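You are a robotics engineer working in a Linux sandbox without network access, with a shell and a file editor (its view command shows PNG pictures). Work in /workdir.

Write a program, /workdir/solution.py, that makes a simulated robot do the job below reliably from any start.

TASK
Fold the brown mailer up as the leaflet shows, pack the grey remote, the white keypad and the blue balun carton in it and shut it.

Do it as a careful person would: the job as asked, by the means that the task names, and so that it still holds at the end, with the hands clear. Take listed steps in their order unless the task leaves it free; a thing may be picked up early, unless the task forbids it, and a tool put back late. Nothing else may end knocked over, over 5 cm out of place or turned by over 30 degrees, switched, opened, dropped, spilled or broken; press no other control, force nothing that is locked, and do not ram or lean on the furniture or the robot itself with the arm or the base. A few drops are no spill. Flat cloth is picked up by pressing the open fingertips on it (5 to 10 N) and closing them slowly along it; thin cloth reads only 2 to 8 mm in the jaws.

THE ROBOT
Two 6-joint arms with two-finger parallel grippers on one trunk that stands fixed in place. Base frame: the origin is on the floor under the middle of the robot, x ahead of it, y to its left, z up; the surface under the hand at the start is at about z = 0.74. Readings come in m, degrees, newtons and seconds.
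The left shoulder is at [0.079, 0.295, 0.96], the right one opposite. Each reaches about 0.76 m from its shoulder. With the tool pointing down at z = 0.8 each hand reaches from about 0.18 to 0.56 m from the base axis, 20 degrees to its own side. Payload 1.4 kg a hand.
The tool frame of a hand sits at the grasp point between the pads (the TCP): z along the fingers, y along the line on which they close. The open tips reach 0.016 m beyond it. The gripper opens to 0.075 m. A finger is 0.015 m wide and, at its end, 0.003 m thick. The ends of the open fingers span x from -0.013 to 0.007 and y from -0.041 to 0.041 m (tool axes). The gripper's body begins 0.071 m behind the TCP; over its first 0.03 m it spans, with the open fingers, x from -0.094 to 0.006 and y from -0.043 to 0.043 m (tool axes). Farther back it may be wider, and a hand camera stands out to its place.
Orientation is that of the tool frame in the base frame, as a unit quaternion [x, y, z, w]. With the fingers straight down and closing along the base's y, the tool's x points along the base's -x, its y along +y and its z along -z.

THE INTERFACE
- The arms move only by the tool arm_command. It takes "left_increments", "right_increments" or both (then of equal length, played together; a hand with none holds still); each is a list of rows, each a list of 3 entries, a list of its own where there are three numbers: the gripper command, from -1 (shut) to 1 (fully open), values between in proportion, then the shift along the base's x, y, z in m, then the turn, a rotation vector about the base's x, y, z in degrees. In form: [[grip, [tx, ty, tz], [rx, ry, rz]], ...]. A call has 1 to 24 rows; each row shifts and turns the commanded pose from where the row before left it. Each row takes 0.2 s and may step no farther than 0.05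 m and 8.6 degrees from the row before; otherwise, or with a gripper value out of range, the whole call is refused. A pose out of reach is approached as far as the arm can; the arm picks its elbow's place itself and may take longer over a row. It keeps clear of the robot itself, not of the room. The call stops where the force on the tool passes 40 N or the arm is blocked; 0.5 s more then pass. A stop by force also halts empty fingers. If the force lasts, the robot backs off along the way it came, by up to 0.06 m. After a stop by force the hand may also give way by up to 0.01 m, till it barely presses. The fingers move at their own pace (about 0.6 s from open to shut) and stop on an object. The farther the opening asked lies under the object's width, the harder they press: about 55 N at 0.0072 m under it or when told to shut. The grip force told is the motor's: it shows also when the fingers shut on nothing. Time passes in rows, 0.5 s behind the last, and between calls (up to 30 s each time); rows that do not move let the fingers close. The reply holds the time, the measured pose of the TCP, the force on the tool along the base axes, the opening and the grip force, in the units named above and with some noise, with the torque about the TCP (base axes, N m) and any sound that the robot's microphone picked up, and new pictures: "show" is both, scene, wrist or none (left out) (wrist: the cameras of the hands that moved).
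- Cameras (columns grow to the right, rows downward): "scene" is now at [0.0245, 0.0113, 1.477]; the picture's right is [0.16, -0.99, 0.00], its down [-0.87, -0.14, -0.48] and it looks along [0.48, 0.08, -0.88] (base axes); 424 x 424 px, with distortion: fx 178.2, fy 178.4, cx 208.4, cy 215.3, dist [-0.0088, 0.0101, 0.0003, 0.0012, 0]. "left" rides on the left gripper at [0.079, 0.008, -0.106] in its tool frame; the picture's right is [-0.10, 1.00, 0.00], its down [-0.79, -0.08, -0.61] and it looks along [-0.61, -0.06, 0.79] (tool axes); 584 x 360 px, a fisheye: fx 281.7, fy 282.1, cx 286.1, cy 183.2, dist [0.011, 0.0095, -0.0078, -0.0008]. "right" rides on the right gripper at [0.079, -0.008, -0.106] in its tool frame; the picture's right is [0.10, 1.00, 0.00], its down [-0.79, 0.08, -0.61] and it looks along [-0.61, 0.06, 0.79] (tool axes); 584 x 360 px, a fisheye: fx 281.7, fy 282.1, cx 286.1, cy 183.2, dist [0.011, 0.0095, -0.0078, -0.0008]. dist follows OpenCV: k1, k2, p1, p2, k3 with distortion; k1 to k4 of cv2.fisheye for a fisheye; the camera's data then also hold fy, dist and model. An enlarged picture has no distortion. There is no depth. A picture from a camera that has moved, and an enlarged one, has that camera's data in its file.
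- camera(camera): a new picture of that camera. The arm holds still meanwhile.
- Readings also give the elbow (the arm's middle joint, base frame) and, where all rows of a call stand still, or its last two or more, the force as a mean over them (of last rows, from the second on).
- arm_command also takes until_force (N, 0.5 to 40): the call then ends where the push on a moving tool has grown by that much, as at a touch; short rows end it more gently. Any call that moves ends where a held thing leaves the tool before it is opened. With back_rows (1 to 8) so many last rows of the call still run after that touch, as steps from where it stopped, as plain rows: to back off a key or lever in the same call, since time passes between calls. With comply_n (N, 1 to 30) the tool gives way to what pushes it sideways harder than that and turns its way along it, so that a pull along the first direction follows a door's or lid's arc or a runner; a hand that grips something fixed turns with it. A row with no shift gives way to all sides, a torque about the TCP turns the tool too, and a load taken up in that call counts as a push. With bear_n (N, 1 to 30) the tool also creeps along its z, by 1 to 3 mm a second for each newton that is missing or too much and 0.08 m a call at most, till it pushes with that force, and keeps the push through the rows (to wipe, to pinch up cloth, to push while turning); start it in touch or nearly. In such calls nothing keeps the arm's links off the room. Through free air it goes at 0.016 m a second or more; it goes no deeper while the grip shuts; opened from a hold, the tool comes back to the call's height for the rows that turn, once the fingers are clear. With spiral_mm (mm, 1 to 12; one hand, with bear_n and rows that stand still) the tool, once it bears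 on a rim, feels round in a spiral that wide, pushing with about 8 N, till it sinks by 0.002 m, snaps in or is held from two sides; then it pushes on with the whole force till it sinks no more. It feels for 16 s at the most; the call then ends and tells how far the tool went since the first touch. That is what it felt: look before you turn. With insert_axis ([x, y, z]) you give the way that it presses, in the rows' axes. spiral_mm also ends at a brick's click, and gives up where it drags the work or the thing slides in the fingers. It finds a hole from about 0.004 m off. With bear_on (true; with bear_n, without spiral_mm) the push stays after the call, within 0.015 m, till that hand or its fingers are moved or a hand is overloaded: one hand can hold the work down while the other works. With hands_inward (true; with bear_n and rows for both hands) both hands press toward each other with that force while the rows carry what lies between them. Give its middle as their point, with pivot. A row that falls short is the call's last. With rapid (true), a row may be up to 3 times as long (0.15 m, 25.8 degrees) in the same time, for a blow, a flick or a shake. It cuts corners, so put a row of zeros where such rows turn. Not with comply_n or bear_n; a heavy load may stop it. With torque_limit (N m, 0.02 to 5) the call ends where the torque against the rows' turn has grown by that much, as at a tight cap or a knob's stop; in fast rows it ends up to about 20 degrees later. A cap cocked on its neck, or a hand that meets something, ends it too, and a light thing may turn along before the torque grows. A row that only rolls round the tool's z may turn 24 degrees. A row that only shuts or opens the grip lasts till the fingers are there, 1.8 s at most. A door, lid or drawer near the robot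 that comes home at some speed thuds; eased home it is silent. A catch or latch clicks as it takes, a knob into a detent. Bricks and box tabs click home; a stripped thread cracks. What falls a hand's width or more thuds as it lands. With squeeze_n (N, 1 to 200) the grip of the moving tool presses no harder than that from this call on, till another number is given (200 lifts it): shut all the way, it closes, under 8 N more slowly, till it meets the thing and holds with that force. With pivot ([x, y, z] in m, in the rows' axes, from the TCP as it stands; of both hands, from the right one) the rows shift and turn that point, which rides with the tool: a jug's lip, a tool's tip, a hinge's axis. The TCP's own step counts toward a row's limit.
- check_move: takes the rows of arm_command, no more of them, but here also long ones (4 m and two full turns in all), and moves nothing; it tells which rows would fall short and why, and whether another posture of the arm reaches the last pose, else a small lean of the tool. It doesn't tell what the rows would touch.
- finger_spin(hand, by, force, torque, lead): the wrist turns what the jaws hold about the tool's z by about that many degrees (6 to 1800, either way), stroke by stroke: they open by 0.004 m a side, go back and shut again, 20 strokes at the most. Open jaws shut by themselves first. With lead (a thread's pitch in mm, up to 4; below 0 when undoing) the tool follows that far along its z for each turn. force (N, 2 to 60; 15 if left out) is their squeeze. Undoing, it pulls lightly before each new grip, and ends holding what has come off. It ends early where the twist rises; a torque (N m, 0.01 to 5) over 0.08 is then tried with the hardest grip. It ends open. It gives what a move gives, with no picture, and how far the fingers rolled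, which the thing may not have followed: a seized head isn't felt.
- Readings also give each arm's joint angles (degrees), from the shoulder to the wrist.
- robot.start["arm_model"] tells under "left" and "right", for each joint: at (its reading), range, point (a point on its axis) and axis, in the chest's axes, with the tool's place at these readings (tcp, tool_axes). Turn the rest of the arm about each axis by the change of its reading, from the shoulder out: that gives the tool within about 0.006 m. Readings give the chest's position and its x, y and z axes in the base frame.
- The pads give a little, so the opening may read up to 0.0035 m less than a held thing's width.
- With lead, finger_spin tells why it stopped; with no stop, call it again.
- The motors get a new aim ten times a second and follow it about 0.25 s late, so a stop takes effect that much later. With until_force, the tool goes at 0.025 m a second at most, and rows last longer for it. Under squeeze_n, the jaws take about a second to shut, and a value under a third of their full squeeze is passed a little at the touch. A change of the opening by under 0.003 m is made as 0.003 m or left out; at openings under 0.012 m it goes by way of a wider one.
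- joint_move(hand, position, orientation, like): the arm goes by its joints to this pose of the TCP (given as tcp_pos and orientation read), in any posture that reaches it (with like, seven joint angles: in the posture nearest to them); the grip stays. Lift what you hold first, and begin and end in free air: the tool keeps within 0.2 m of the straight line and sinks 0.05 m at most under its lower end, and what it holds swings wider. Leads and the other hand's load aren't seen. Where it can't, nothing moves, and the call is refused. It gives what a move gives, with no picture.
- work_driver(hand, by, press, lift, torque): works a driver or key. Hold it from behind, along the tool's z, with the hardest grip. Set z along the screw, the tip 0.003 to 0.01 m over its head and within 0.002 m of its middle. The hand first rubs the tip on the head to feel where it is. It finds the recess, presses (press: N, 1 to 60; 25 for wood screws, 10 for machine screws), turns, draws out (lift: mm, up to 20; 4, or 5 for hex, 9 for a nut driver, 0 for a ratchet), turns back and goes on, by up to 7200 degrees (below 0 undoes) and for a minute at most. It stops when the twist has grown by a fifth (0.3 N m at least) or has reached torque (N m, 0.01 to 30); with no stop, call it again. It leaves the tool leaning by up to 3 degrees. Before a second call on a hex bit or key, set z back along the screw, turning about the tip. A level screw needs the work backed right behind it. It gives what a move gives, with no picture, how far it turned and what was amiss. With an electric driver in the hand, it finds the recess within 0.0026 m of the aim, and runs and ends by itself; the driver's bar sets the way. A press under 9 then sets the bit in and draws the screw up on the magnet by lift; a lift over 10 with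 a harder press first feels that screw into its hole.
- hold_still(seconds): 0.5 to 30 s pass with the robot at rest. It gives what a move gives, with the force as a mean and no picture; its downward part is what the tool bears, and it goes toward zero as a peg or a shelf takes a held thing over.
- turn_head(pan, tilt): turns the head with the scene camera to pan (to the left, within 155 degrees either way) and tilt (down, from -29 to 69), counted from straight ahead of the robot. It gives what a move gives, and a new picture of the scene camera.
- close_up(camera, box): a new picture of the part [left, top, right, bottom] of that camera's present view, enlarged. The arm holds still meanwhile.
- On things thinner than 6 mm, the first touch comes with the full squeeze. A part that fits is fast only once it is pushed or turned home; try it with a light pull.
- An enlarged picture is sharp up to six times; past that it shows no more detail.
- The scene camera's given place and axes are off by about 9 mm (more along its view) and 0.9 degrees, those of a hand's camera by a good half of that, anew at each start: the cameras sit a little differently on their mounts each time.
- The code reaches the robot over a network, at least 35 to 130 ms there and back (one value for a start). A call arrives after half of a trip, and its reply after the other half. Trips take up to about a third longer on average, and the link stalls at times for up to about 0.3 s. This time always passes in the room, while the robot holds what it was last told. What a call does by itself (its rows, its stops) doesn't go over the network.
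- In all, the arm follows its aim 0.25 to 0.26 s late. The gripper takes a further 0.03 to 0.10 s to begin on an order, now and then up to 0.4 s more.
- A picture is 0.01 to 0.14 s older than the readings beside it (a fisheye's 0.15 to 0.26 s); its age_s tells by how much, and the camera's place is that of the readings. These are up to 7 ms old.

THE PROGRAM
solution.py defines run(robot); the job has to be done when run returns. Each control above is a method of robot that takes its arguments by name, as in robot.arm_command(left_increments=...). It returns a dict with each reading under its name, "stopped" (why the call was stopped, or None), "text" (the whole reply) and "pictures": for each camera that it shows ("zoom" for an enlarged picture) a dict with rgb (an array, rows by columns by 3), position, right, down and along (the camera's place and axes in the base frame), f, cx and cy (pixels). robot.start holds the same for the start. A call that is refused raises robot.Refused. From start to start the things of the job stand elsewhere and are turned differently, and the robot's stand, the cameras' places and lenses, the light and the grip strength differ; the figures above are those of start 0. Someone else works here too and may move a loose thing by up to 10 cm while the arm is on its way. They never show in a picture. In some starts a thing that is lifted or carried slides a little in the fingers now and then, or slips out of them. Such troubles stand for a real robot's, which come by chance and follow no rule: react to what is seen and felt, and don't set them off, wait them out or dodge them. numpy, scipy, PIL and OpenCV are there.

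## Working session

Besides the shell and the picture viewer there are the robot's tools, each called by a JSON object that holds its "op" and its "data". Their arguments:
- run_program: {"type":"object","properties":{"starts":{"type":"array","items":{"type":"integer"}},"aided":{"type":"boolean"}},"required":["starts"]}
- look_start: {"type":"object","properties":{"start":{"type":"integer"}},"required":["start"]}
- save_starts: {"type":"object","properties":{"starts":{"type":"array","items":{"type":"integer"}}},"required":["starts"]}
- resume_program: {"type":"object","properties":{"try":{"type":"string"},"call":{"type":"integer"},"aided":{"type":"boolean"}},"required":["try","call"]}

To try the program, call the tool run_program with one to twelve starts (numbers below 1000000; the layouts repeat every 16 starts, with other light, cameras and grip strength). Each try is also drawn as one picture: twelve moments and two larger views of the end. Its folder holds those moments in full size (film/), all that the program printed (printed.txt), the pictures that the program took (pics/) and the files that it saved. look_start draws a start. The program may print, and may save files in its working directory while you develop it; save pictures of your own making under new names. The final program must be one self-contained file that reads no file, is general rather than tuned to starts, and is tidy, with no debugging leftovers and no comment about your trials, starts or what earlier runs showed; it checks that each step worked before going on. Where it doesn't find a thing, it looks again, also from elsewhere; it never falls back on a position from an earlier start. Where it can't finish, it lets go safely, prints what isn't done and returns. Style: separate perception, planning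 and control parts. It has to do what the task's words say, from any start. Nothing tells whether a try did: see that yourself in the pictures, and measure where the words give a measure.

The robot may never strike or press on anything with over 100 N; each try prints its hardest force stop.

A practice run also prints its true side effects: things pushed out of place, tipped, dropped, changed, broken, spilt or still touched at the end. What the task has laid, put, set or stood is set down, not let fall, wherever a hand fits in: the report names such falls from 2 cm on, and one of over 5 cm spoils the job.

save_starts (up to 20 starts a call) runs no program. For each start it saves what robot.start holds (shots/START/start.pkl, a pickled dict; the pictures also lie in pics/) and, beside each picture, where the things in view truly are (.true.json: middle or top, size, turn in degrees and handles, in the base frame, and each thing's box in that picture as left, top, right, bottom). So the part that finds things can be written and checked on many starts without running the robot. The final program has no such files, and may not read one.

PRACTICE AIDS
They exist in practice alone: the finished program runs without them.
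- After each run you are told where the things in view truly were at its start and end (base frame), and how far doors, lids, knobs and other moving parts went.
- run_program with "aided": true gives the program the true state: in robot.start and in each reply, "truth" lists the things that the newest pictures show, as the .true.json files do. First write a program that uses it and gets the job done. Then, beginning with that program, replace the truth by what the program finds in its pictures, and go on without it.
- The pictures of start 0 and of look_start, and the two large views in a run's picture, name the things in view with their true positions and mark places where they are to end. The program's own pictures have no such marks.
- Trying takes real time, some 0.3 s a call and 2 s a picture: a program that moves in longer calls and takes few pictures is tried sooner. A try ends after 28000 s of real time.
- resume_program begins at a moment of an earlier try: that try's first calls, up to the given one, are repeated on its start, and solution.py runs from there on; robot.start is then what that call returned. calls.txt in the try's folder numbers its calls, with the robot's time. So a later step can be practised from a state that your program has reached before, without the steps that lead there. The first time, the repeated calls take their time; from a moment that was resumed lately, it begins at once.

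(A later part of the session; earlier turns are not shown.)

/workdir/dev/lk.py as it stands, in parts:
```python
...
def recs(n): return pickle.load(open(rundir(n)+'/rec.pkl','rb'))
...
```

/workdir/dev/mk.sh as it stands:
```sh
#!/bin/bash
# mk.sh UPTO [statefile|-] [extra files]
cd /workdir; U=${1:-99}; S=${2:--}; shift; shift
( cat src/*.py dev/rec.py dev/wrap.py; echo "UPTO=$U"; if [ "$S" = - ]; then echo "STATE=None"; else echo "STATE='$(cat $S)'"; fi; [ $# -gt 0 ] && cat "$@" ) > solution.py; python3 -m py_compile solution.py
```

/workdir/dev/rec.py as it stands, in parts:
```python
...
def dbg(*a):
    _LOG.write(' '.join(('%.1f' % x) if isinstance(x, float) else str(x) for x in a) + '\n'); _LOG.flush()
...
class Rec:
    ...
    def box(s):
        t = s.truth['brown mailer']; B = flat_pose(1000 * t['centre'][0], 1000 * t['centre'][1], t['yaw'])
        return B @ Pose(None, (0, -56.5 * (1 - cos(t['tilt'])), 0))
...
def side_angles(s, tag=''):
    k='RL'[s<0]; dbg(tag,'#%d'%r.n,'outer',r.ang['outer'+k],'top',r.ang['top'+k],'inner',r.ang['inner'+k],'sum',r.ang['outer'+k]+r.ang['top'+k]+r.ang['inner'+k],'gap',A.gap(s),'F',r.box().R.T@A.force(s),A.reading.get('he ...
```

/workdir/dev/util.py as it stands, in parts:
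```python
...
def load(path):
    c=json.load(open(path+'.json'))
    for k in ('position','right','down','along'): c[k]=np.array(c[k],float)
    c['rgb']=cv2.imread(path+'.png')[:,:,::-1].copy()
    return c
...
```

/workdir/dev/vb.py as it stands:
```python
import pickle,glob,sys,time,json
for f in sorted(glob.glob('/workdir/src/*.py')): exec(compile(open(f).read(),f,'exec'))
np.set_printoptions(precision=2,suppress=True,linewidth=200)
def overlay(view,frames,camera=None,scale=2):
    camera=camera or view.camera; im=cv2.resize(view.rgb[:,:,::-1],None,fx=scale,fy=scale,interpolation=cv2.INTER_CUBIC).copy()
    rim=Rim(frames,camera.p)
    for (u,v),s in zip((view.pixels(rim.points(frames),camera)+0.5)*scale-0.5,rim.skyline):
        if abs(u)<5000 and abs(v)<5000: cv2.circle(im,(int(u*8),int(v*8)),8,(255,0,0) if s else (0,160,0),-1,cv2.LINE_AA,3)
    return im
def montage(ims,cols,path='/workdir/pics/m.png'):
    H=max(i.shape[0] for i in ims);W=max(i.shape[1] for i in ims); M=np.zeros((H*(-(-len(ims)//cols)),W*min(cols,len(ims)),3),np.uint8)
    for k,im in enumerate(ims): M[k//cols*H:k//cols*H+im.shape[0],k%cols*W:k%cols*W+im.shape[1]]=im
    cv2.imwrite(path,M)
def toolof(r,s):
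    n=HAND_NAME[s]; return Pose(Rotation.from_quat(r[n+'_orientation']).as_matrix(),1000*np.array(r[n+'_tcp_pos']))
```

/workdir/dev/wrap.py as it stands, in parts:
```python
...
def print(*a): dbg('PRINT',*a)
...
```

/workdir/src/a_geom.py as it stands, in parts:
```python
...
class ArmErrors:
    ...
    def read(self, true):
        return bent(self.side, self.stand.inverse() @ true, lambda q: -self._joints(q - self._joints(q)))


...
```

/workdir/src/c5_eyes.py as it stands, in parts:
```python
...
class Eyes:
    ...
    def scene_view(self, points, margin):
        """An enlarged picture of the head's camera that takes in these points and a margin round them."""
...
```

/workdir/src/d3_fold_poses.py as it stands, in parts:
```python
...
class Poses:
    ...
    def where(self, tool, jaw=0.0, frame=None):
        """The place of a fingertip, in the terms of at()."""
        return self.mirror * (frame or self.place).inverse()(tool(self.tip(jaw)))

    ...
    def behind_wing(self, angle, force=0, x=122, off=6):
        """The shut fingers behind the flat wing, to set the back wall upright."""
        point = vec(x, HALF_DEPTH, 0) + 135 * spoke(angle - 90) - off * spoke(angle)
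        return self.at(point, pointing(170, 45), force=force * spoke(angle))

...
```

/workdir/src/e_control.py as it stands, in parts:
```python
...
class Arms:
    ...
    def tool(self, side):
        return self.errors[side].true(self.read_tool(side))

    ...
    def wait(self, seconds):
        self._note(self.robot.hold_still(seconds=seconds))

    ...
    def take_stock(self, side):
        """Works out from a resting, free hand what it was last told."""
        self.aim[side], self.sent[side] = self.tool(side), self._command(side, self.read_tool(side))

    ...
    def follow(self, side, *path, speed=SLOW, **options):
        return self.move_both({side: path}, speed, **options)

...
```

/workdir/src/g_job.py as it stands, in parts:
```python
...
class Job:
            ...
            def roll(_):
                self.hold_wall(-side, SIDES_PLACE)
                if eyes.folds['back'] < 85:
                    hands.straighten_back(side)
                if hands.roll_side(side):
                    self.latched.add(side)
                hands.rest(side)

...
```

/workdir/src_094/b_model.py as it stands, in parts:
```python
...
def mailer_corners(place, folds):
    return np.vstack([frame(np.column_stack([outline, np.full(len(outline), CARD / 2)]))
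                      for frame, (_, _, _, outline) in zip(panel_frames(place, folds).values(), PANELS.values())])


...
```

{"op": "resume_program", "data": {"try": "102_start90", "call": 378, "aided": true}}

```text
start 90: the program ran to its end; ended at 732 s after 35 calls; force stops 0; side effects: spares box front is still touched; spares box left roll is still touched; picture: runs/104_start90/film.png
truly, at the start (base frame, m): brown mailer middle [0.315, -0.104, 0.741], turned -94.0 degrees; grey remote middle [0.359, 0.242, 0.748], turned 15.0 degrees; brown mailer inside top [0.319, -0.104, 0.743], turned -94.0 degrees; white keypad middle [0.281, -0.383, 0.748], turned 90.0 degrees; blue balun carton middle [0.497, -0.367, 0.748], turned -113.0 degrees; brown mailer left front ear middle [0.233, 0.021, 0.741], turned to -0.0 degrees (shut 90.0, open 0.0); brown mailer right inner wall middle [0.302, -0.309, 0.741], turned to 0.0 degrees (shut 90.0, open 0.0); brown mailer right wall top middle [0.304, -0.272, 0.741], turned to 0.0 degrees (shut 90.0, open 0.0); brown mailer left outer wall middle [0.323, 0.028, 0.741], turned to -0.0 degrees (shut 90.0, open 0.0); brown mailer right outer wall middle [0.307, -0.236, 0.741], turned to -0.0 degrees (shut 90.0, open 0.0); brown mailer right back ear middle [0.396, -0.229, 0.741], turned to 0.0 degrees (shut 90.0, open 0.0); brown mailer left wall top middle [0.325, 0.065, 0.741], turned to 0.0 degrees (shut 90.0, open 0.0); brown mailer front wall middle [0.225, -0.098, 0.741], turned to 0.0 degrees (shut 90.0, open 0.0); brown mailer left inner wall middle [0.327, 0.101, 0.741], turned to 0.0 degrees (shut 90.0, open 0.0); brown mailer left back ear middle [0.41, 0.011, 0.741], turned to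 0.0 degrees (shut 90.0, open 0.0); brown mailer right front ear middle [0.219, -0.218, 0.741], turned to -0.0 degrees (shut 90.0, open 0.0)
truly, at the end (base frame, m): brown mailer middle [0.417, -0.015, 0.742], turned -92.0 degrees; grey remote middle [0.443, -0.452, 0.748], turned -110.0 degrees; brown mailer inside top [0.421, -0.015, 0.743], turned -92.0 degrees; white keypad middle [0.303, -0.405, 0.748], turned 92.0 degrees; blue balun carton middle [0.497, -0.367, 0.748], turned -113.0 degrees; brown mailer left inner wall middle [0.42, 0.076, 0.778], turned to 108.9 degrees (shut 90.0, open 0.0); brown mailer left outer wall middle [0.42, 0.083, 0.775], turned to 89.8 degrees (shut 90.0, open 0.0); brown mailer left back ear middle [0.456, 0.079, 0.777], turned to 89.5 degrees (shut 90.0, open 0.0); brown mailer front wall middle [0.359, -0.014, 0.775], turned to 87.1 degrees (shut 90.0, open 0.0); brown mailer left front ear middle [0.387, 0.081, 0.775], turned to 89.5 degrees (shut 90.0, open 0.0); brown mailer right front ear middle [0.382, -0.11, 0.775], turned to 88.3 degrees (shut 90.0, open 0.0); brown mailer back wall middle [0.478, -0.017, 0.775], turned to 82.5 degrees (shut 90.0, open 0.0); brown mailer left lid wing middle [0.49, 0.094, 0.863], turned to 5.2 degrees (shut 90.0, open 0.0); brown mailer right back ear middle [0.45, -0.112, 0.777], turned to 88.1 degrees (shut 90.0, open 0.0); brown mailer right outer wall middle [0.414, -0.147, 0.742], turned to 0.5 degrees (shut 90.0, open 0.0); brown mailer lid middle [0.489, -0.017, 0.863], turned to 0.7 degrees (shut 90.0, open 0.0)
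truly, parts that move: brown mailer left front ear turns from 90 (shut) to 0 (open) degrees: -0 at the start, -0 to 91.9 on the way, 89.5 at the end; brown mailer right inner wall turns from 90 (shut) to 0 (open) degrees: 0 at the start, 0 to 0 on the way, 0 at the end; brown mailer right wall top turns from 90 (shut) to 0 (open) degrees: 0 at the start, -0.2 to 0 on the way, -0.2 at the end; brown mailer left outer wall turns from 90 (shut) to 0 (open) degrees: -0 at the start, -0 to 90.4 on the way, 89.8 at the end; brown mailer right outer wall turns from 90 (shut) to 0 (open) degrees: -0 at the start, -0 to 0.7 on the way, 0.5 at the end; brown mailer right back ear turns from 90 (shut) to 0 (open) degrees: 0 at the start, 0 to 88.3 on the way, 88.1 at the end; brown mailer left wall top turns from 90 (shut) to 0 (open) degrees: 0 at the start, 0 to 93.1 on the way, 69.7 at the end; brown mailer front wall turns from 90 (shut) to 0 (open) degrees: 0 at the start, 0 to 90.4 on the way, 87.1 at the end
```

```bash
cd /workdir; cat $(ls -d runs/* | tail -1)/log.txt | cut -c1-150
```

```text
shut #347 outer 90.2 top 68.8 inner 111.3 sum 270.3 gap 8.4 F [ 0.3  2.4 -3.8] 
  down #350 outer 89.7 top 71.4 inner 102.8 sum 263.9 gap 16.8 F [ -4.7 -13.4  27.9] 
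  down #351 outer 89.6 top 71.6 inner 102.6 sum 263.8 gap 16.8 F [-2.9 -9.5 28.3] 
  down #352 outer 89.5 top 71.9 inner 102.2 sum 263.6 gap 16.8 F [-1.2 -9.1 33.8] 
light #355 outer 89.7 top 71.5 inner 102.4 sum 263.6 gap 16.8 F [ -3.3 -11.3  20.6] 
shut #357 outer 90.3 top 71.0 inner 109.2 sum 270.5 gap 8.6 F [-5.2 -9.8 19.4] 
open #359 outer 89.8 top 69.9 inner 108.6 sum 268.3 gap 15.5 F [-0.9 -5.8 15.8] 
  down #360 outer 89.8 top 70.0 inner 108.5 sum 268.3 gap 15.8 F [-0.4 -4.8 17.5] 
  down #361 outer 89.8 top 70.2 inner 108.2 sum 268.2 gap 15.5 F [ 1.1 -6.7 26.8] 
  down #362 outer 89.8 top 70.2 inner 108.2 sum 268.2 gap 15.8 F [-0.2 -5.3 26. ] 
light #365 outer 89.8 top 70.1 inner 108.1 sum 268.0 gap 15.8 F [ 1.2 -6.  17.5] 
shut #367 outer 90.3 top 68.9 inner 111.1 sum 270.3 gap 8.4 F [-2.6 -8.  14.9] 
open #369 outer 89.8 top 69.8 inner 108.5 sum 268.1 gap 15.5 F [ 0.  -3.3 13. ] 
  down #370 outer 89.8 top 69.9 inner 108.4 sum 268.1 gap 15.5 F [-0.6 -3.9 20.1] 
  down #371 outer 89.8 top 70.1 inner 108.2 sum 268.1 gap 15.5 F [-1.8 -7.8 25.7] 
  down #372 outer 89.8 top 70.2 inner 108.1 sum 268.1 gap 15.5 F [-1.6 -4.7 30.9] 
light #375 outer 89.8 top 70.0 inner 108.1 sum 267.9 gap 15.5 F [ 0.2 -0.4 11.6] 
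shut #377 outer 90.0 top 70.7 inner 109.4 sum 270.1 gap 8.4 F [-1.5 -4.2 12.1] 
open #379 outer 89.8 top 69.7 inner 108.9 sum 268.4 gap 16.4 F [ 1.  -1.8 11.2] 
```

```bash
cd /workdir; cat > /tmp/x2.py <<'EOF'
def ang(job,tag):
    job.eyes.scene_view(mailer_corners(job.eyes.place,job.eyes.folds),40); dbg(tag,'t%.0f'%R_.t,'back',R_.ang['back'],'lid',R_.ang['lid'],'wingL',R_.ang['wingL'],'bearL',R_.ang['bearL'],'bearR',R_.ang['bearR'],R_.truth['brown mailer']['tilt'])
def st2(job, side, force, dwell, x):
    self=job.hands
    poses, start = self.poses(side), min(70, self.eyes.folds['back'])
    self.go(side, 0, poses.behind_wing(start, x=200, off=20))
    self.arms.follow(side, poses.behind_wing(start, off=20,x=x), speed=100)
    self.arms.follow(side, poses.behind_wing(80, 1,x=x), poses.behind_wing(97, force,x=x))
    self.arms.wait(dwell); ang(job,'held %s %s %s'%(force,dwell,x))
    self.arms.follow(side, poses.behind_wing(72, off=15,x=x), poses.behind_wing(72, x=200, off=15), speed=100)
    ang(job,'  after')
    for t in (10,25): self.arms.wait(t); ang(job,'  later')
def body(job):
    for v in ((1,5,122),(1,15,122),(1,30,122),(3,10,112)): st2(job,-1,*v)
EOF
dev/mk.sh 99 runs/102_start90/state_344.b64 /tmp/x2.py
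```

```text
(no output)
```

{"op": "resume_program", "data": {"try": "102_start90", "call": 344, "aided": true}}

```text
start 90: the program ran to its end; ended at 871 s after 56 calls; force stops 0; side effects: spares box front is still touched; picture: runs/105_start90/film.png
truly, at the start (base frame, m): brown mailer middle [0.315, -0.104, 0.741], turned -94.0 degrees; grey remote middle [0.359, 0.242, 0.748], turned 15.0 degrees; brown mailer inside top [0.319, -0.104, 0.743], turned -94.0 degrees; white keypad middle [0.281, -0.383, 0.748], turned 90.0 degrees; blue balun carton middle [0.497, -0.367, 0.748], turned -113.0 degrees; brown mailer left front ear middle [0.233, 0.021, 0.741], turned to -0.0 degrees (shut 90.0, open 0.0); brown mailer right inner wall middle [0.302, -0.309, 0.741], turned to 0.0 degrees (shut 90.0, open 0.0); brown mailer right wall top middle [0.304, -0.272, 0.741], turned to 0.0 degrees (shut 90.0, open 0.0); brown mailer left outer wall middle [0.323, 0.028, 0.741], turned to -0.0 degrees (shut 90.0, open 0.0); brown mailer right outer wall middle [0.307, -0.236, 0.741], turned to -0.0 degrees (shut 90.0, open 0.0); brown mailer right back ear middle [0.396, -0.229, 0.741], turned to 0.0 degrees (shut 90.0, open 0.0); brown mailer left wall top middle [0.325, 0.065, 0.741], turned to 0.0 degrees (shut 90.0, open 0.0); brown mailer front wall middle [0.225, -0.098, 0.741], turned to 0.0 degrees (shut 90.0, open 0.0); brown mailer left inner wall middle [0.327, 0.101, 0.741], turned to 0.0 degrees (shut 90.0, open 0.0); brown mailer left back ear middle [0.41, 0.011, 0.741], turned to 0.0 degrees (shut 90.0, open 0.0); brown mailer right front ear middle [0.219, -0.218, 0.741], turned to -0.0 degrees (shut 90.0, open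 0.0)
truly, at the end (base frame, m): brown mailer middle [0.406, -0.011, 0.741], turned -90.0 degrees; grey remote middle [0.443, -0.452, 0.748], turned -110.0 degrees; brown mailer inside top [0.41, -0.011, 0.743], turned -90.0 degrees; white keypad middle [0.303, -0.405, 0.748], turned 92.0 degrees; blue balun carton middle [0.497, -0.367, 0.748], turned -113.0 degrees; brown mailer front wall middle [0.349, -0.011, 0.775], turned to 89.5 degrees (shut 90.0, open 0.0); brown mailer right front ear middle [0.374, -0.106, 0.774], turned to 88.2 degrees (shut 90.0, open 0.0); brown mailer left lid wing middle [0.471, 0.101, 0.863], turned to 5.3 degrees (shut 90.0, open 0.0); brown mailer right back ear middle [0.44, -0.107, 0.776], turned to 88.1 degrees (shut 90.0, open 0.0); brown mailer right outer wall middle [0.405, -0.143, 0.742], turned to 0.3 degrees (shut 90.0, open 0.0); brown mailer back wall middle [0.466, -0.011, 0.775], turned to 84.3 degrees (shut 90.0, open 0.0); brown mailer left front ear middle [0.374, 0.083, 0.774], turned to 91.7 degrees (shut 90.0, open 0.0); brown mailer left inner wall middle [0.406, 0.162, 0.818], turned to 5.2 degrees (shut 90.0, open 0.0); brown mailer right wall top middle [0.405, -0.18, 0.742], turned to -0.2 degrees (shut 90.0, open 0.0); brown mailer left wall top middle [0.406, 0.138, 0.791], turned to 0.1 degrees (shut 90.0, open 0.0); brown mailer lid middle [0.473, -0.011, 0.863], turned to 1.4 degrees (shut 90.0, open 0.0)
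truly, parts that move: brown mailer left front ear turns from 90 (shut) to 0 (open) degrees: -0 at the start, -0 to 91.9 on the way, 91.7 at the end; brown mailer right inner wall turns from 90 (shut) to 0 (open) degrees: 0 at the start, 0 to 0 on the way, 0 at the end; brown mailer right wall top turns from 90 (shut) to 0 (open) degrees: 0 at the start, -0.2 to 0 on the way, -0.2 at the end; brown mailer left outer wall turns from 90 (shut) to 0 (open) degrees: -0 at the start, -0 to 45.4 on the way, 44.3 at the end; brown mailer right outer wall turns from 90 (shut) to 0 (open) degrees: -0 at the start, -0 to 0.5 on the way, 0.3 at the end; brown mailer right back ear turns from 90 (shut) to 0 (open) degrees: 0 at the start, 0 to 88.3 on the way, 88.1 at the end; brown mailer left wall top turns from 90 (shut) to 0 (open) degrees: 0 at the start, 0 to 0.2 on the way, 0.1 at the end; brown mailer front wall turns from 90 (shut) to 0 (open) degrees: 0 at the start, 0 to 90.8 on the way, 89.5 at the end
```

```bash
cd /workdir; cat $(ls -d runs/* | tail -1)/log.txt | cut -c1-150
```

```text
held 1 5 122 t637 back 92.4 lid 0.5 wingL 10.3 bearL 88.1 bearR 88.3 1
  after t639 back 84.3 lid 1.4 wingL 5.3 bearL 88.1 bearR 88.3 0
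  later t650 back 84.3 lid 1.4 wingL 5.3 bearL 88.1 bearR 88.3 0
  later t676 back 84.3 lid 1.4 wingL 5.3 bearL 88.1 bearR 88.3 0
held 1 15 122 t700 back 92.4 lid 1.4 wingL 9.9 bearL 88.1 bearR 88.2 0
  after t702 back 84.3 lid 1.4 wingL 5.3 bearL 88.1 bearR 88.2 0
  later t713 back 84.3 lid 1.4 wingL 5.3 bearL 88.1 bearR 88.2 0
  later t738 back 84.3 lid 1.4 wingL 5.3 bearL 88.1 bearR 88.2 0
held 1 30 122 t777 back 92.4 lid 2.4 wingL 8.6 bearL 88.1 bearR 88.2 0
  after t779 back 84.3 lid 1.4 wingL 5.3 bearL 88.1 bearR 88.2 0
  later t790 back 84.3 lid 1.4 wingL 5.3 bearL 88.1 bearR 88.2 0
  later t815 back 84.3 lid 1.4 wingL 5.3 bearL 88.1 bearR 88.1 0
held 3 10 112 t832 back 92.4 lid 4.0 wingL 9.8 bearL 88.1 bearR 88.1 1
  after t834 back 84.3 lid 1.4 wingL 5.3 bearL 88.1 bearR 88.1 0
  later t845 back 84.3 lid 1.4 wingL 5.3 bearL 88.1 bearR 88.1 0
  later t871 back 84.3 lid 1.4 wingL 5.3 bearL 88.1 bearR 88.1 0
```

```bash
cd /workdir; cat > /tmp/t.py <<'EOF'
exec(open('/workdir/dev/lk.py').read().split("if __name__")[0])
for run_,a,b in (('102_start90',362,378),('103_start90',18,33),('102_start91',386,396)):
    print(run_)
    for c in recs(run_):
        if a<=c['n']<=b and c['name']!='hold_still': print(c['n'],' '.join('%s%s%.1f'%(k,'=' if k in c['fresh'] else '?',c['ang'][k]) for k in 'front back lid wingL bearL fearL outerL topL innerL'.split()),'%.1f'%(1000*c['r']['left_finger_gap']),c['r'].get('heard',''))
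EOF
python3 /tmp/t.py
```

```text
102_start90
362 front=89.6 back=83.9 lid?1.4 wingL=5.3 bearL=90.5 fearL=91.9 outerL=90.4 topL=83.6 innerL=17.1 55.2 
363 front=89.6 back=84.0 lid?1.4 wingL=5.3 bearL=90.2 fearL=91.9 outerL=90.4 topL=90.4 innerL=36.5 45.6 
364 front=89.5 back=84.5 lid?1.4 wingL=5.3 bearL=90.0 fearL=91.9 outerL=90.4 topL=92.2 innerL=57.0 39.3 
365 front=89.3 back=84.6 lid?1.4 wingL=5.3 bearL=90.0 fearL=91.9 outerL=90.4 topL=93.1 innerL=64.9 39.3 
366 front=89.1 back=84.5 lid?1.4 wingL=5.3 bearL=89.4 fearL=89.4 outerL=89.0 topL=85.1 innerL=80.2 32.1 
367 front=89.0 back=84.3 lid?1.4 wingL=5.3 bearL=90.0 fearL=90.1 outerL=90.4 topL=75.7 innerL=93.7 23.1 
368 front=89.0 back=84.2 lid?1.4 wingL=5.3 bearL=89.5 fearL=89.5 outerL=89.8 topL=69.6 innerL=108.3 17.0 
369 front=89.1 back=84.0 lid?1.4 wingL=5.3 bearL=89.5 fearL=89.5 outerL=89.8 topL=69.5 innerL=107.6 12.2 
370 front=89.3 back=84.0 lid?1.4 wingL=5.3 bearL=89.7 fearL=89.7 outerL=90.1 topL=68.8 innerL=111.3 8.4 
372 front=88.2 back=83.4 lid?1.4 wingL=5.3 bearL=89.5 fearL=89.5 outerL=89.7 topL=69.8 innerL=106.2 15.8 
373 front=87.8 back=83.4 lid?1.4 wingL=5.3 bearL=89.5 fearL=89.5 outerL=89.7 topL=69.9 innerL=106.1 15.8 
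374 front=87.7 back=83.4 lid?1.4 wingL=5.3 bearL=89.5 fearL=89.5 outerL=89.7 topL=70.0 innerL=106.0 16.0 
375 front=87.6 back=83.4 lid?1.4 wingL=5.3 bearL=89.5 fearL=89.5 outerL=89.7 topL=70.1 innerL=106.0 16.0 
376 front=87.6 back=83.4 lid?1.4 wingL=5.3 bearL=89.5 fearL=89.5 outerL=89.7 topL=70.1 innerL=106.0 15.8 
378 front=88.9 back=83.2 lid?1.4 wingL=5.3 bearL=89.6 fearL=90.3 outerL=90.0 topL=69.2 innerL=107.8 12.4 
103_start90
102_start91
386 front=88.8 back=84.1 lid?1.4 wingL=5.5 bearL=90.3 fearL=90.7 outerL=90.4 topL=90.0 innerL=68.6 36.6 
387 front=88.9 back=84.4 lid?1.4 wingL=5.5 bearL=89.5 fearL=90.7 outerL=89.9 topL=91.4 innerL=71.4 31.6 
388 front=88.8 back=84.4 lid?1.4 wingL=5.5 bearL=89.6 fearL=90.8 outerL=90.1 topL=80.2 innerL=87.1 23.6 
389 front=88.7 back=84.4 lid?1.4 wingL=5.5 bearL=89.6 fearL=90.9 outerL=90.0 topL=71.8 innerL=101.1 16.4 
390 front=88.7 back=84.3 lid?1.4 wingL=5.5 bearL=89.5 fearL=89.5 outerL=89.7 topL=69.6 innerL=106.6 12.0 
391 front=87.9 back=84.2 lid?1.4 wingL=5.5 bearL=89.5 fearL=89.5 outerL=89.9 topL=72.5 innerL=107.7 8.6 
393 front=87.7 back=84.0 lid?1.4 wingL=5.5 bearL=89.5 fearL=89.5 outerL=89.8 topL=76.6 innerL=103.7 16.0 
394 front=87.5 back=84.7 lid?1.4 wingL=5.5 bearL=89.6 fearL=89.6 outerL=90.0 topL=80.3 innerL=100.0 16.0 click, click
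395 front=87.5 back=87.7 lid?1.4 wingL=5.5 bearL=90.0 fearL=90.0 outerL=90.4 topL=89.4 innerL=91.0 15.8 
396 front=87.5 back=87.8 lid?1.4 wingL=5.5 bearL=90.0 fearL=90.0 outerL=90.4 topL=89.7 innerL=90.7 15.8 
```

```bash
cd /workdir; cat > /tmp/t.py <<'EOF'
import pickle,glob,os
for d in sorted(glob.glob('/workdir/runs/*')):
    try: rs=pickle.load(open(d+'/rec.pkl','rb'))
    except Exception: continue
    for i,c in enumerate(rs):
        if 'click' in c['r'].get('heard','') and i>4:
            k='L' if 'left_increments' in c['kw'] or any('left_increments' in x['kw'] for x in rs[i-2:i]) else 'R'
            p=[x for x in rs[i-6:i] if x['name']=='arm_command']
            try: print(d[14:],k,c['n'],' | '.join('%.1f %.1f t%.0f s%.0f'%(x['ang']['front'],x['ang']['back'],x['ang']['top'+k],x['ang']['top'+k]+x['ang']['inner'+k]+x['ang']['outer'+k]) for x in p[-3:]+[c]))
            except KeyError: pass
EOF
python3 /tmp/t.py | tail -42
```

```text
Traceback (most recent call last):
  File "/tmp/t.py", line 6, in <module>
    if 'click' in c['r'].get('heard','') and i>4:
                  ~^^^^^
TypeError: tuple indices must be integers or slices, not str
```

```bash
cd /workdir; sed -i 's/    for i,c in enumerate(rs):/    if not rs or not isinstance(rs,list) or not isinstance(rs[0],dict) or "r" not in rs[0]: continue\n    for i,c in enumerate(rs):/' /tmp/t.py; python3 /tmp/t.py | tail -42
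```

```text
063_start8 L 14 88.8 82.4 t74 s269 | 88.8 82.4 t74 s269 | 88.8 82.5 t74 s269 | 88.7 82.9 t80 s269
072_start8 R 32 88.5 88.3 t70 s269 | 87.6 87.5 t72 s270 | 87.6 87.6 t79 s269 | 88.7 88.8 t81 s269
093_start8 L 342 87.0 81.7 t64 s270 | 86.8 82.0 t70 s270 | 86.8 82.5 t76 s270 | 86.9 83.3 t84 s271
093_start8 R 393 89.2 88.0 t72 s263 | 89.3 88.0 t69 s268 | 89.0 88.0 t75 s270 | 89.0 88.0 t80 s270
094_start65 L 322 87.5 81.8 t65 s270 | 87.4 82.1 t71 s270 | 87.4 82.6 t78 s270 | 87.4 83.5 t85 s271
094_start65 R 371 89.4 87.9 t87 s254 | 89.3 87.9 t79 s258 | 89.3 87.9 t72 s263 | 89.3 87.9 t80 s269
094_start66 L 527 88.2 81.6 t66 s270 | 88.1 82.1 t71 s270 | 88.1 82.6 t77 s270 | 88.1 83.6 t85 s271
094_start66 R 604 88.8 89.0 t69 s266 | 88.6 89.0 t77 s270 | 88.6 89.0 t79 s270 | 88.3 89.0 t81 s271
094_start67 L 546 87.8 81.9 t61 s270 | 87.3 82.0 t66 s270 | 87.0 82.2 t72 s270 | 87.0 82.8 t80 s270
094_start68 L 548 84.6 81.8 t62 s270 | 83.8 81.8 t67 s270 | 83.6 82.2 t72 s270 | 83.6 82.8 t80 s270
094_start68 R 598 89.3 88.1 t72 s263 | 89.3 88.1 t70 s268 | 89.1 88.1 t76 s270 | 89.0 88.1 t81 s270
094_start70 L 441 87.0 81.2 t62 s269 | 86.8 81.6 t66 s269 | 86.8 82.1 t72 s269 | 86.8 83.2 t82 s270
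094_start70 R 492 89.5 87.9 t70 s266 | 89.5 87.9 t79 s269 | 89.6 87.9 t80 s270 | 89.2 87.9 t82 s270
102_start85 L 318 88.4 85.3 t89 s254 | 88.3 85.1 t81 s257 | 88.5 84.9 t70 s265 | 88.5 84.9 t80 s269
102_start85 R 373 89.3 88.2 t83 s256 | 89.3 88.1 t77 s259 | 89.4 88.1 t80 s269 | 89.5 88.1 t80 s269
102_start87 L 325 88.3 85.6 t70 s267 | 88.4 85.5 t70 s270 | 87.3 85.3 t75 s270 | 87.0 87.6 t80 s270
102_start87 R 380 89.0 88.2 t70 s267 | 89.0 88.2 t79 s269 | 89.0 88.2 t80 s270 | 88.9 88.2 t82 s270
102_start91 L 394 88.7 84.3 t70 s266 | 87.9 84.2 t72 s270 | 87.7 84.0 t77 s270 | 87.5 84.7 t80 s270
102_start91 R 445 89.4 88.0 t72 s263 | 89.4 88.0 t70 s267 | 88.8 88.0 t73 s270 | 88.8 88.0 t80 s270
102_start94 L 393 89.6 84.8 t69 s269 | 89.6 84.7 t70 s270 | 88.7 84.4 t73 s270 | 88.3 84.7 t80 s270
102_start94 R 448 89.3 88.1 t70 s266 | 89.3 88.1 t70 s268 | 88.6 88.1 t73 s270 | 88.6 88.1 t80 s270
103_start90 L 372 89.0 84.0 t71 s264 | 89.0 83.8 t79 s269 | 89.0 83.8 t80 s270 | 89.0 85.4 t81 s270
```

```bash
cd /workdir; cat > /tmp/x2.py <<'EOF'
def body(job):
    h=job.hands; side=-1; arms=job.arms; arms.wait(0.5); arms.take_stock(side); arms.opening[side]=12
    poses, clicks = h.poses(side), arms.clicks
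    arms.follow(side, 0)
    arms.wait(1); side_angles(side,'shut')
    arms.follow(side, *poses.roll(90, 22, 0, 16, 44, (5, 0, 0))); arms.wait(.5); side_angles(side,'open')
    arms.follow(side, poses.roll(90, 16, 0, 16, 46, (5, 0, 0))[1], speed=15); side_angles(side,'16')
    for out in (7,9,11,13,15,18):
        arms.follow(side, poses.roll(90, 16, 0, 16, 46, (out, 0, 0))[1], speed=15); arms.wait(0.5); side_angles(side,'  out%d'%out); dbg(R_.box().p,poses.where(arms.tool(side),8))
        if arms.clicks > clicks: break
EOF
dev/mk.sh 99 runs/102_start90/state_344.b64 /tmp/x2.py
```

```text
(no output)
```

{"op": "resume_program", "data": {"try": "102_start90", "call": 378, "aided": true}}

```text
start 90: the program ran to its end; ended at 700 s after 18 calls; force stops 0; side effects: spares box front is still touched; spares box left inner is still touched; spares box left roll is still touched; picture: runs/106_start90/film.png
truly, at the start (base frame, m): brown mailer middle [0.315, -0.104, 0.741], turned -94.0 degrees; grey remote middle [0.359, 0.242, 0.748], turned 15.0 degrees; brown mailer inside top [0.319, -0.104, 0.743], turned -94.0 degrees; white keypad middle [0.281, -0.383, 0.748], turned 90.0 degrees; blue balun carton middle [0.497, -0.367, 0.748], turned -113.0 degrees; brown mailer left front ear middle [0.233, 0.021, 0.741], turned to -0.0 degrees (shut 90.0, open 0.0); brown mailer right inner wall middle [0.302, -0.309, 0.741], turned to 0.0 degrees (shut 90.0, open 0.0); brown mailer right wall top middle [0.304, -0.272, 0.741], turned to 0.0 degrees (shut 90.0, open 0.0); brown mailer left outer wall middle [0.323, 0.028, 0.741], turned to -0.0 degrees (shut 90.0, open 0.0); brown mailer right outer wall middle [0.307, -0.236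, 0.741], turned to -0.0 degrees (shut 90.0, open 0.0); brown mailer right back ear middle [0.396, -0.229, 0.741], turned to 0.0 degrees (shut 90.0, open 0.0); brown mailer left wall top middle [0.325, 0.065, 0.741], turned to 0.0 degrees (shut 90.0, open 0.0); brown mailer front wall middle [0.225, -0.098, 0.741], turned to 0.0 degrees (shut 90.0, open 0.0); brown mailer left inner wall middle [0.327, 0.101, 0.741], turned to 0.0 degrees (shut 90.0, open 0.0); brown mailer left back ear middle [0.41, 0.011, 0.741], turned to 0.0 degrees (shut 90.0, open 0.0); brown mailer right front ear middle [0.219, -0.218, 0.741], turned to -0.0 degrees (shut 90.0, open 0.0)
truly, at the end (base frame, m): brown mailer middle [0.417, -0.011, 0.742], turned -91.0 degrees; white keypad middle [0.303, -0.405, 0.748], turned 92.0 degrees; brown mailer left outer wall middle [0.417, 0.088, 0.775], turned to 89.5 degrees (shut 90.0, open 0.0); brown mailer left inner wall middle [0.417, 0.078, 0.778], turned to 103.0 degrees (shut 90.0, open 0.0); brown mailer left back ear middle [0.453, 0.084, 0.777], turned to 89.4 degrees (shut 90.0, open 0.0); brown mailer front wall middle [0.358, -0.01, 0.775], turned to 87.1 degrees (shut 90.0, open 0.0); brown mailer left wall top middle [0.417, 0.085, 0.81], turned to 71.4 degrees (shut 90.0, open 0.0); brown mailer left front ear middle [0.384, 0.084, 0.775], turned to 89.5 degrees (shut 90.0, open 0.0); brown mailer right front ear middle [0.383, -0.106, 0.776], turned to 88.3 degrees (shut 90.0, open 0.0); brown mailer back wall middle [0.477, -0.012, 0.775], turned to 82.7 degrees (shut 90.0, open 0.0); brown mailer left lid wing middle [0.486, 0.101, 0.863], turned to 5.2 degrees (shut 90.0, open 0.0); brown mailer right back ear middle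 [0.451, -0.107, 0.778], turned to 88.2 degrees (shut 90.0, open 0.0); brown mailer right outer wall middle [0.415, -0.143, 0.743], turned to 0.6 degrees (shut 90.0, open 0.0); brown mailer lid middle [0.488, -0.011, 0.863], turned to 0.9 degrees (shut 90.0, open 0.0); brown mailer right lid wing middle [0.487, -0.123, 0.864], turned to 0.1 degrees (shut 90.0, open 0.0); brown mailer right inner wall middle [0.415, -0.216, 0.744], turned to 0.3 degrees (shut 90.0, open 0.0)
truly, parts that move: brown mailer left front ear turns from 90 (shut) to 0 (open) degrees: -0 at the start, -0 to 90.3 on the way, 89.5 at the end; brown mailer right inner wall turns from 90 (shut) to 0 (open) degrees: 0 at the start, 0 to 0.3 on the way, 0.3 at the end; brown mailer right wall top turns from 90 (shut) to 0 (open) degrees: 0 at the start, 0 to 0 on the way, 0 at the end; brown mailer left outer wall turns from 90 (shut) to 0 (open) degrees: -0 at the start, -0 to 90.2 on the way, 89.5 at the end; brown mailer right outer wall turns from 90 (shut) to 0 (open) degrees: -0 at the start, -0 to 0.6 on the way, 0.6 at the end; brown mailer right back ear turns from 90 (shut) to 0 (open) degrees: 0 at the start, 0 to 88.2 on the way, 88.2 at the end; brown mailer left wall top turns from 90 (shut) to 0 (open) degrees: 0 at the start, 0 to 71.6 on the way, 71.4 at the end; brown mailer front wall turns from 90 (shut) to 0 (open) degrees: 0 at the start, 0 to 89.2 on the way, 87.1 at the end
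```

```bash
cd /workdir; cat $(ls -d runs/* | tail -1)/log.txt | cut -c1-150
```

```text
shut #347 outer 90.2 top 68.8 inner 111.3 sum 270.3 gap 8.4 F [ 0.3  2.4 -3.8] 
open #349 outer 89.5 top 71.4 inner 102.8 sum 263.7 gap 16.6 F [ 2.4 -0.6  3.4] 
16 #350 outer 89.5 top 71.5 inner 102.7 sum 263.7 gap 16.8 F [-1.8 -6.6 15.9] 
  out7 #352 outer 89.5 top 71.6 inner 102.6 sum 263.7 gap 16.8 F [ 2.  -5.9 16.7] 
[413. -13. 740.] [91.4 28.8 19.5]
  out9 #354 outer 89.5 top 71.6 inner 102.6 sum 263.7 gap 16.8 F [ 2.9 -5.4 14.5] 
[414. -13. 740.] [92.1 29.6 19.9]
  out11 #356 outer 89.5 top 71.5 inner 102.7 sum 263.7 gap 16.8 F [ 2.4 -5.7 11.9] 
[414. -13. 740.] [92.6 30.  20. ]
  out13 #358 outer 89.5 top 71.5 inner 102.7 sum 263.7 gap 16.8 F [ 3.9 -8.  15.5] 
[415. -13. 740.] [93.6 30.4 19.6]
  out15 #360 outer 89.5 top 71.5 inner 102.8 sum 263.8 gap 16.8 F [ 5.5 -7.2 15.7] 
[415. -13. 740.] [94.3 30.7 19.5]
  out18 #362 outer 89.5 top 71.4 inner 103.0 sum 263.9 gap 17.0 F [ 7.5 -5.7 12.9] 
[417. -11. 740.] [97.  31.6 20. ]
```

```bash
cd /workdir; cat > /tmp/x2.py <<'EOF'
def body(job):
    h=job.hands; side=-1; arms=job.arms; arms.wait(0.5); arms.take_stock(side); arms.opening[side]=12
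    poses, clicks = h.poses(side), arms.clicks
    arms.follow(side, *poses.roll(89, 22, 0, 16, 44)); arms.wait(.5); side_angles(side,'open')
    arms.follow(side, poses.roll(89, 18, 0, 16, 46)[1], speed=15); side_angles(side,'18')
    for sq in (7,10,14,20,28):
        arms.follow(side, 0, squeeze_n=sq); arms.wait(1); side_angles(side,'  sq%d'%sq)
        for z,down in ((16,0),(13,5),(18,0)):
            arms.follow(side, poses.roll(89, z, 0, 8, 46, (0, 0, -down))[1], speed=15); arms.wait(0.5); side_angles(side,'    z%d'%z)
        if arms.clicks > clicks: break
EOF
dev/mk.sh 99 runs/102_start90/state_344.b64 /tmp/x2.py
```

```text
(no output)
```

{"op": "resume_program", "data": {"try": "102_start90", "call": 378, "aided": true}}

```text
start 90: the program ran to its end; ended at 714 s after 28 calls; force stops 0; side effects: spares box front is still touched; spares box left side is still touched; spares box left inner is still touched; picture: runs/107_start90/film.png
truly, at the start (base frame, m): brown mailer middle [0.315, -0.104, 0.741], turned -94.0 degrees; grey remote middle [0.359, 0.242, 0.748], turned 15.0 degrees; brown mailer inside top [0.319, -0.104, 0.743], turned -94.0 degrees; white keypad middle [0.281, -0.383, 0.748], turned 90.0 degrees; blue balun carton middle [0.497, -0.367, 0.748], turned -113.0 degrees; brown mailer left front ear middle [0.233, 0.021, 0.741], turned to -0.0 degrees (shut 90.0, open 0.0); brown mailer right inner wall middle [0.302, -0.309, 0.741], turned to 0.0 degrees (shut 90.0, open 0.0); brown mailer right wall top middle [0.304, -0.272, 0.741], turned to 0.0 degrees (shut 90.0, open 0.0); brown mailer left outer wall middle [0.323, 0.028, 0.741], turned to -0.0 degrees (shut 90.0, open 0.0); brown mailer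 right outer wall middle [0.307, -0.236, 0.741], turned to -0.0 degrees (shut 90.0, open 0.0); brown mailer right back ear middle [0.396, -0.229, 0.741], turned to 0.0 degrees (shut 90.0, open 0.0); brown mailer left wall top middle [0.325, 0.065, 0.741], turned to 0.0 degrees (shut 90.0, open 0.0); brown mailer front wall middle [0.225, -0.098, 0.741], turned to 0.0 degrees (shut 90.0, open 0.0); brown mailer left inner wall middle [0.327, 0.101, 0.741], turned to 0.0 degrees (shut 90.0, open 0.0); brown mailer left back ear middle [0.41, 0.011, 0.741], turned to 0.0 degrees (shut 90.0, open 0.0); brown mailer right front ear middle [0.219, -0.218, 0.741], turned to -0.0 degrees (shut 90.0, open 0.0)
truly, at the end (base frame, m): brown mailer middle [0.413, -0.017, 0.741], turned -93.0 degrees; white keypad middle [0.303, -0.405, 0.748], turned 92.0 degrees; brown mailer left outer wall middle [0.418, 0.081, 0.775], turned to 90.0 degrees (shut 90.0, open 0.0); brown mailer left inner wall middle [0.417, 0.075, 0.777], turned to 100.2 degrees (shut 90.0, open 0.0); brown mailer left back ear middle [0.45, 0.077, 0.775], turned to 89.6 degrees (shut 90.0, open 0.0); brown mailer front wall middle [0.356, -0.014, 0.775], turned to 88.7 degrees (shut 90.0, open 0.0); brown mailer left wall top middle [0.417, 0.078, 0.809], turned to 80.1 degrees (shut 90.0, open 0.0); brown mailer left front ear middle [0.385, 0.08, 0.774], turned to 89.6 degrees (shut 90.0, open 0.0); brown mailer right front ear middle [0.377, -0.111, 0.774], turned to 88.3 degrees (shut 90.0, open 0.0); brown mailer left lid wing middle [0.477, 0.092, 0.863], turned to 5.2 degrees (shut 90.0, open 0.0); brown mailer back wall middle [0.471, -0.019, 0.775], turned to 87.6 degrees (shut 90.0, open 0.0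); brown mailer right back ear middle [0.441, -0.114, 0.775], turned to 88.2 degrees (shut 90.0, open 0.0); brown mailer right outer wall middle [0.407, -0.149, 0.742], turned to 0.5 degrees (shut 90.0, open 0.0); brown mailer lid middle [0.474, -0.019, 0.863], turned to 0.8 degrees (shut 90.0, open 0.0); brown mailer right wall top middle [0.405, -0.185, 0.742], turned to -0.2 degrees (shut 90.0, open 0.0); brown mailer right lid wing middle [0.469, -0.131, 0.863], turned to 0.1 degrees (shut 90.0, open 0.0)
truly, parts that move: brown mailer left front ear turns from 90 (shut) to 0 (open) degrees: -0 at the start, -0 to 92.1 on the way, 89.6 at the end; brown mailer right inner wall turns from 90 (shut) to 0 (open) degrees: 0 at the start, 0 to 0.3 on the way, 0.3 at the end; brown mailer right wall top turns from 90 (shut) to 0 (open) degrees: 0 at the start, -0.2 to 0 on the way, -0.2 at the end; brown mailer left outer wall turns from 90 (shut) to 0 (open) degrees: -0 at the start, -0 to 90.4 on the way, 90 at the end; brown mailer right outer wall turns from 90 (shut) to 0 (open) degrees: -0 at the start, -0 to 0.6 on the way, 0.5 at the end; brown mailer right back ear turns from 90 (shut) to 0 (open) degrees: 0 at the start, 0 to 88.2 on the way, 88.2 at the end; brown mailer left wall top turns from 90 (shut) to 0 (open) degrees: 0 at the start, 0 to 80.1 on the way, 80.1 at the end; brown mailer front wall turns from 90 (shut) to 0 (open) degrees: 0 at the start, 0 to 89 on the way, 88.7 at the end
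```

```bash
cd /workdir; cat $(ls -d runs/* | tail -1)/log.txt | cut -c1-150
```

```text
open #347 outer 89.5 top 71.9 inner 101.5 sum 262.9 gap 16.4 F [-0.6 -1.   2.6] 
18 #348 outer 89.7 top 72.3 inner 101.3 sum 263.3 gap 16.4 F [-1.9 -3.8 13.9] 
  sq7 #350 outer 90.4 top 69.9 inner 104.4 sum 264.7 gap 14.3 F [-2.5 -4.1 11.2] 
    z16 #352 outer 90.4 top 69.9 inner 104.5 sum 264.8 gap 14.5 F [-8.2 -7.7 16.6] 
    z13 #354 outer 90.4 top 70.0 inner 104.3 sum 264.7 gap 14.7 F [-9.  -9.  29.3] 
    z18 #356 outer 90.3 top 69.5 inner 105.2 sum 265.0 gap 13.9 F [0.7 1.1 3.2] 
  sq10 #358 outer 90.4 top 69.2 inner 105.9 sum 265.5 gap 13.2 F [0.8 0.9 5.1] 
    z16 #360 outer 90.4 top 69.3 inner 106.0 sum 265.7 gap 13.2 F [-5.6 -7.9 13.6] 
    z13 #362 outer 90.4 top 69.5 inner 105.9 sum 265.8 gap 13.0 F [-7.  -9.2 28. ] 
    z18 #364 outer 90.4 top 68.6 inner 107.7 sum 266.7 gap 12.2 F [-4.5 -4.8  4.2] 
  sq14 #366 outer 90.2 top 69.3 inner 110.7 sum 270.2 gap 9.0 F [-1.2 -1.   4. ] 
    z16 #368 outer 90.2 top 72.2 inner 108.0 sum 270.4 gap 9.0 F [-4.5 -6.3 16. ] 
  NOTE 370 heard : click, click
    z13 #370 outer 90.0 top 79.8 inner 100.5 sum 270.3 gap 9.2 F [-4.5 -9.  24.2] click, click
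    z18 #372 outer 90.0 top 80.1 inner 100.2 sum 270.3 gap 9.2 F [ 0.8  0.4 -1.3] 
```

```bash
cd /workdir; cat > /tmp/x2.py <<'EOF'
def body(job):
    h=job.hands; side=-1; arms=job.arms; arms.wait(0.5); arms.take_stock(side); arms.opening[side]=12
    poses, clicks = h.poses(side), arms.clicks
    arms.follow(side, 0); arms.wait(2); side_angles(side,'shut')
    arms.follow(side, poses.roll(89, 22, 0, 8, 44)[1], squeeze_n=13); arms.wait(.5); side_angles(side,'light')
    for z,down in ((16,0),(13,5),(13,12)):
        arms.follow(side, poses.roll(89, z, 0, 8, 46, (0, 0, -down))[1], speed=15); arms.wait(0.5); side_angles(side,'    z%d'%z)
    arms.follow(side, *poses.roll(90, 13, 0, 16, 46, (0, 0, -18)), squeeze_n=200); arms.wait(2); side_angles(side,'open')
    arms.follow(side, *poses.roll(85, 30, 0, 24, 46)); arms.wait(1); side_angles(side,'off')
EOF
dev/mk.sh 99 runs/102_start90/state_344.b64 /tmp/x2.py
```

```text
(no output)
```

{"op": "resume_program", "data": {"try": "102_start90", "call": 378, "aided": true}}

```text
start 90: the program ran to its end; ended at 702 s after 15 calls; force stops 0; side effects: spares box front is still touched; picture: runs/108_start90/film.png
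truly, at the start (base frame, m): brown mailer middle [0.315, -0.104, 0.741], turned -94.0 degrees; grey remote middle [0.359, 0.242, 0.748], turned 15.0 degrees; brown mailer inside top [0.319, -0.104, 0.743], turned -94.0 degrees; white keypad middle [0.281, -0.383, 0.748], turned 90.0 degrees; blue balun carton middle [0.497, -0.367, 0.748], turned -113.0 degrees; brown mailer left front ear middle [0.233, 0.021, 0.741], turned to -0.0 degrees (shut 90.0, open 0.0); brown mailer right inner wall middle [0.302, -0.309, 0.741], turned to 0.0 degrees (shut 90.0, open 0.0); brown mailer right wall top middle [0.304, -0.272, 0.741], turned to 0.0 degrees (shut 90.0, open 0.0); brown mailer left outer wall middle [0.323, 0.028, 0.741], turned to -0.0 degrees (shut 90.0, open 0.0); brown mailer right outer wall middle [0.307, -0.236, 0.741], turned to -0.0 degrees (shut 90.0, open 0.0); brown mailer right back ear middle [0.396, -0.229, 0.741], turned to 0.0 degrees (shut 90.0, open 0.0); brown mailer left wall top middle [0.325, 0.065, 0.741], turned to 0.0 degrees (shut 90.0, open 0.0); brown mailer front wall middle [0.225, -0.098, 0.741], turned to 0.0 degrees (shut 90.0, open 0.0); brown mailer left inner wall middle [0.327, 0.101, 0.741], turned to 0.0 degrees (shut 90.0, open 0.0); brown mailer left back ear middle [0.41, 0.011, 0.741], turned to 0.0 degrees (shut 90.0, open 0.0); brown mailer right front ear middle [0.219, -0.218, 0.741], turned to -0.0 degrees (shut 90.0, open 0.0)
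truly, at the end (base frame, m): brown mailer middle [0.411, -0.015, 0.742], turned -92.0 degrees; white keypad middle [0.303, -0.405, 0.748], turned 92.0 degrees; brown mailer left inner wall middle [0.415, 0.077, 0.775], turned to 88.8 degrees (shut 90.0, open 0.0); brown mailer left outer wall middle [0.415, 0.084, 0.775], turned to 89.6 degrees (shut 90.0, open 0.0); brown mailer left back ear middle [0.447, 0.079, 0.775], turned to 89.5 degrees (shut 90.0, open 0.0); brown mailer left wall top middle [0.415, 0.081, 0.808], turned to 90.5 degrees (shut 90.0, open 0.0); brown mailer front wall middle [0.354, -0.013, 0.775], turned to 89.1 degrees (shut 90.0, open 0.0); brown mailer left front ear middle [0.383, 0.082, 0.774], turned to 89.5 degrees (shut 90.0, open 0.0); brown mailer right front ear middle [0.376, -0.109, 0.774], turned to 88.3 degrees (shut 90.0, open 0.0); brown mailer left lid wing middle [0.474, 0.095, 0.863], turned to 5.2 degrees (shut 90.0, open 0.0); brown mailer back wall middle [0.469, -0.017, 0.775], turned to 87.8 degrees (shut 90.0, open 0.0); brown mailer right back ear middle [0.441, -0.111, 0.775], turned to 88.2 degrees (shut 90.0, open 0.0); brown mailer right outer wall middle [0.407, -0.147, 0.742], turned to 0.6 degrees (shut 90.0, open 0.0); brown mailer lid middle [0.472, -0.017, 0.864], turned to 0.5 degrees (shut 90.0, open 0.0); brown mailer right wall top middle [0.405, -0.183, 0.742], turned to -0.2 degrees (shut 90.0, open 0.0); brown mailer right lid wing middle [0.468, -0.128, 0.864], turned to 0.1 degrees (shut 90.0, open 0.0)
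truly, parts that move: brown mailer left front ear turns from 90 (shut) to 0 (open) degrees: -0 at the start, -0 to 90.3 on the way, 89.5 at the end; brown mailer right inner wall turns from 90 (shut) to 0 (open) degrees: 0 at the start, 0 to 0.3 on the way, 0.3 at the end; brown mailer right wall top turns from 90 (shut) to 0 (open) degrees: 0 at the start, -0.2 to 0 on the way, -0.2 at the end; brown mailer left outer wall turns from 90 (shut) to 0 (open) degrees: -0 at the start, -0 to 90.4 on the way, 89.6 at the end; brown mailer right outer wall turns from 90 (shut) to 0 (open) degrees: -0 at the start, -0 to 0.6 on the way, 0.6 at the end; brown mailer right back ear turns from 90 (shut) to 0 (open) degrees: 0 at the start, 0 to 88.2 on the way, 88.2 at the end; brown mailer left wall top turns from 90 (shut) to 0 (open) degrees: 0 at the start, 0 to 90.5 on the way, 90.5 at the end; brown mailer front wall turns from 90 (shut) to 0 (open) degrees: 0 at the start, 0 to 89.2 on the way, 89.1 at the end
```

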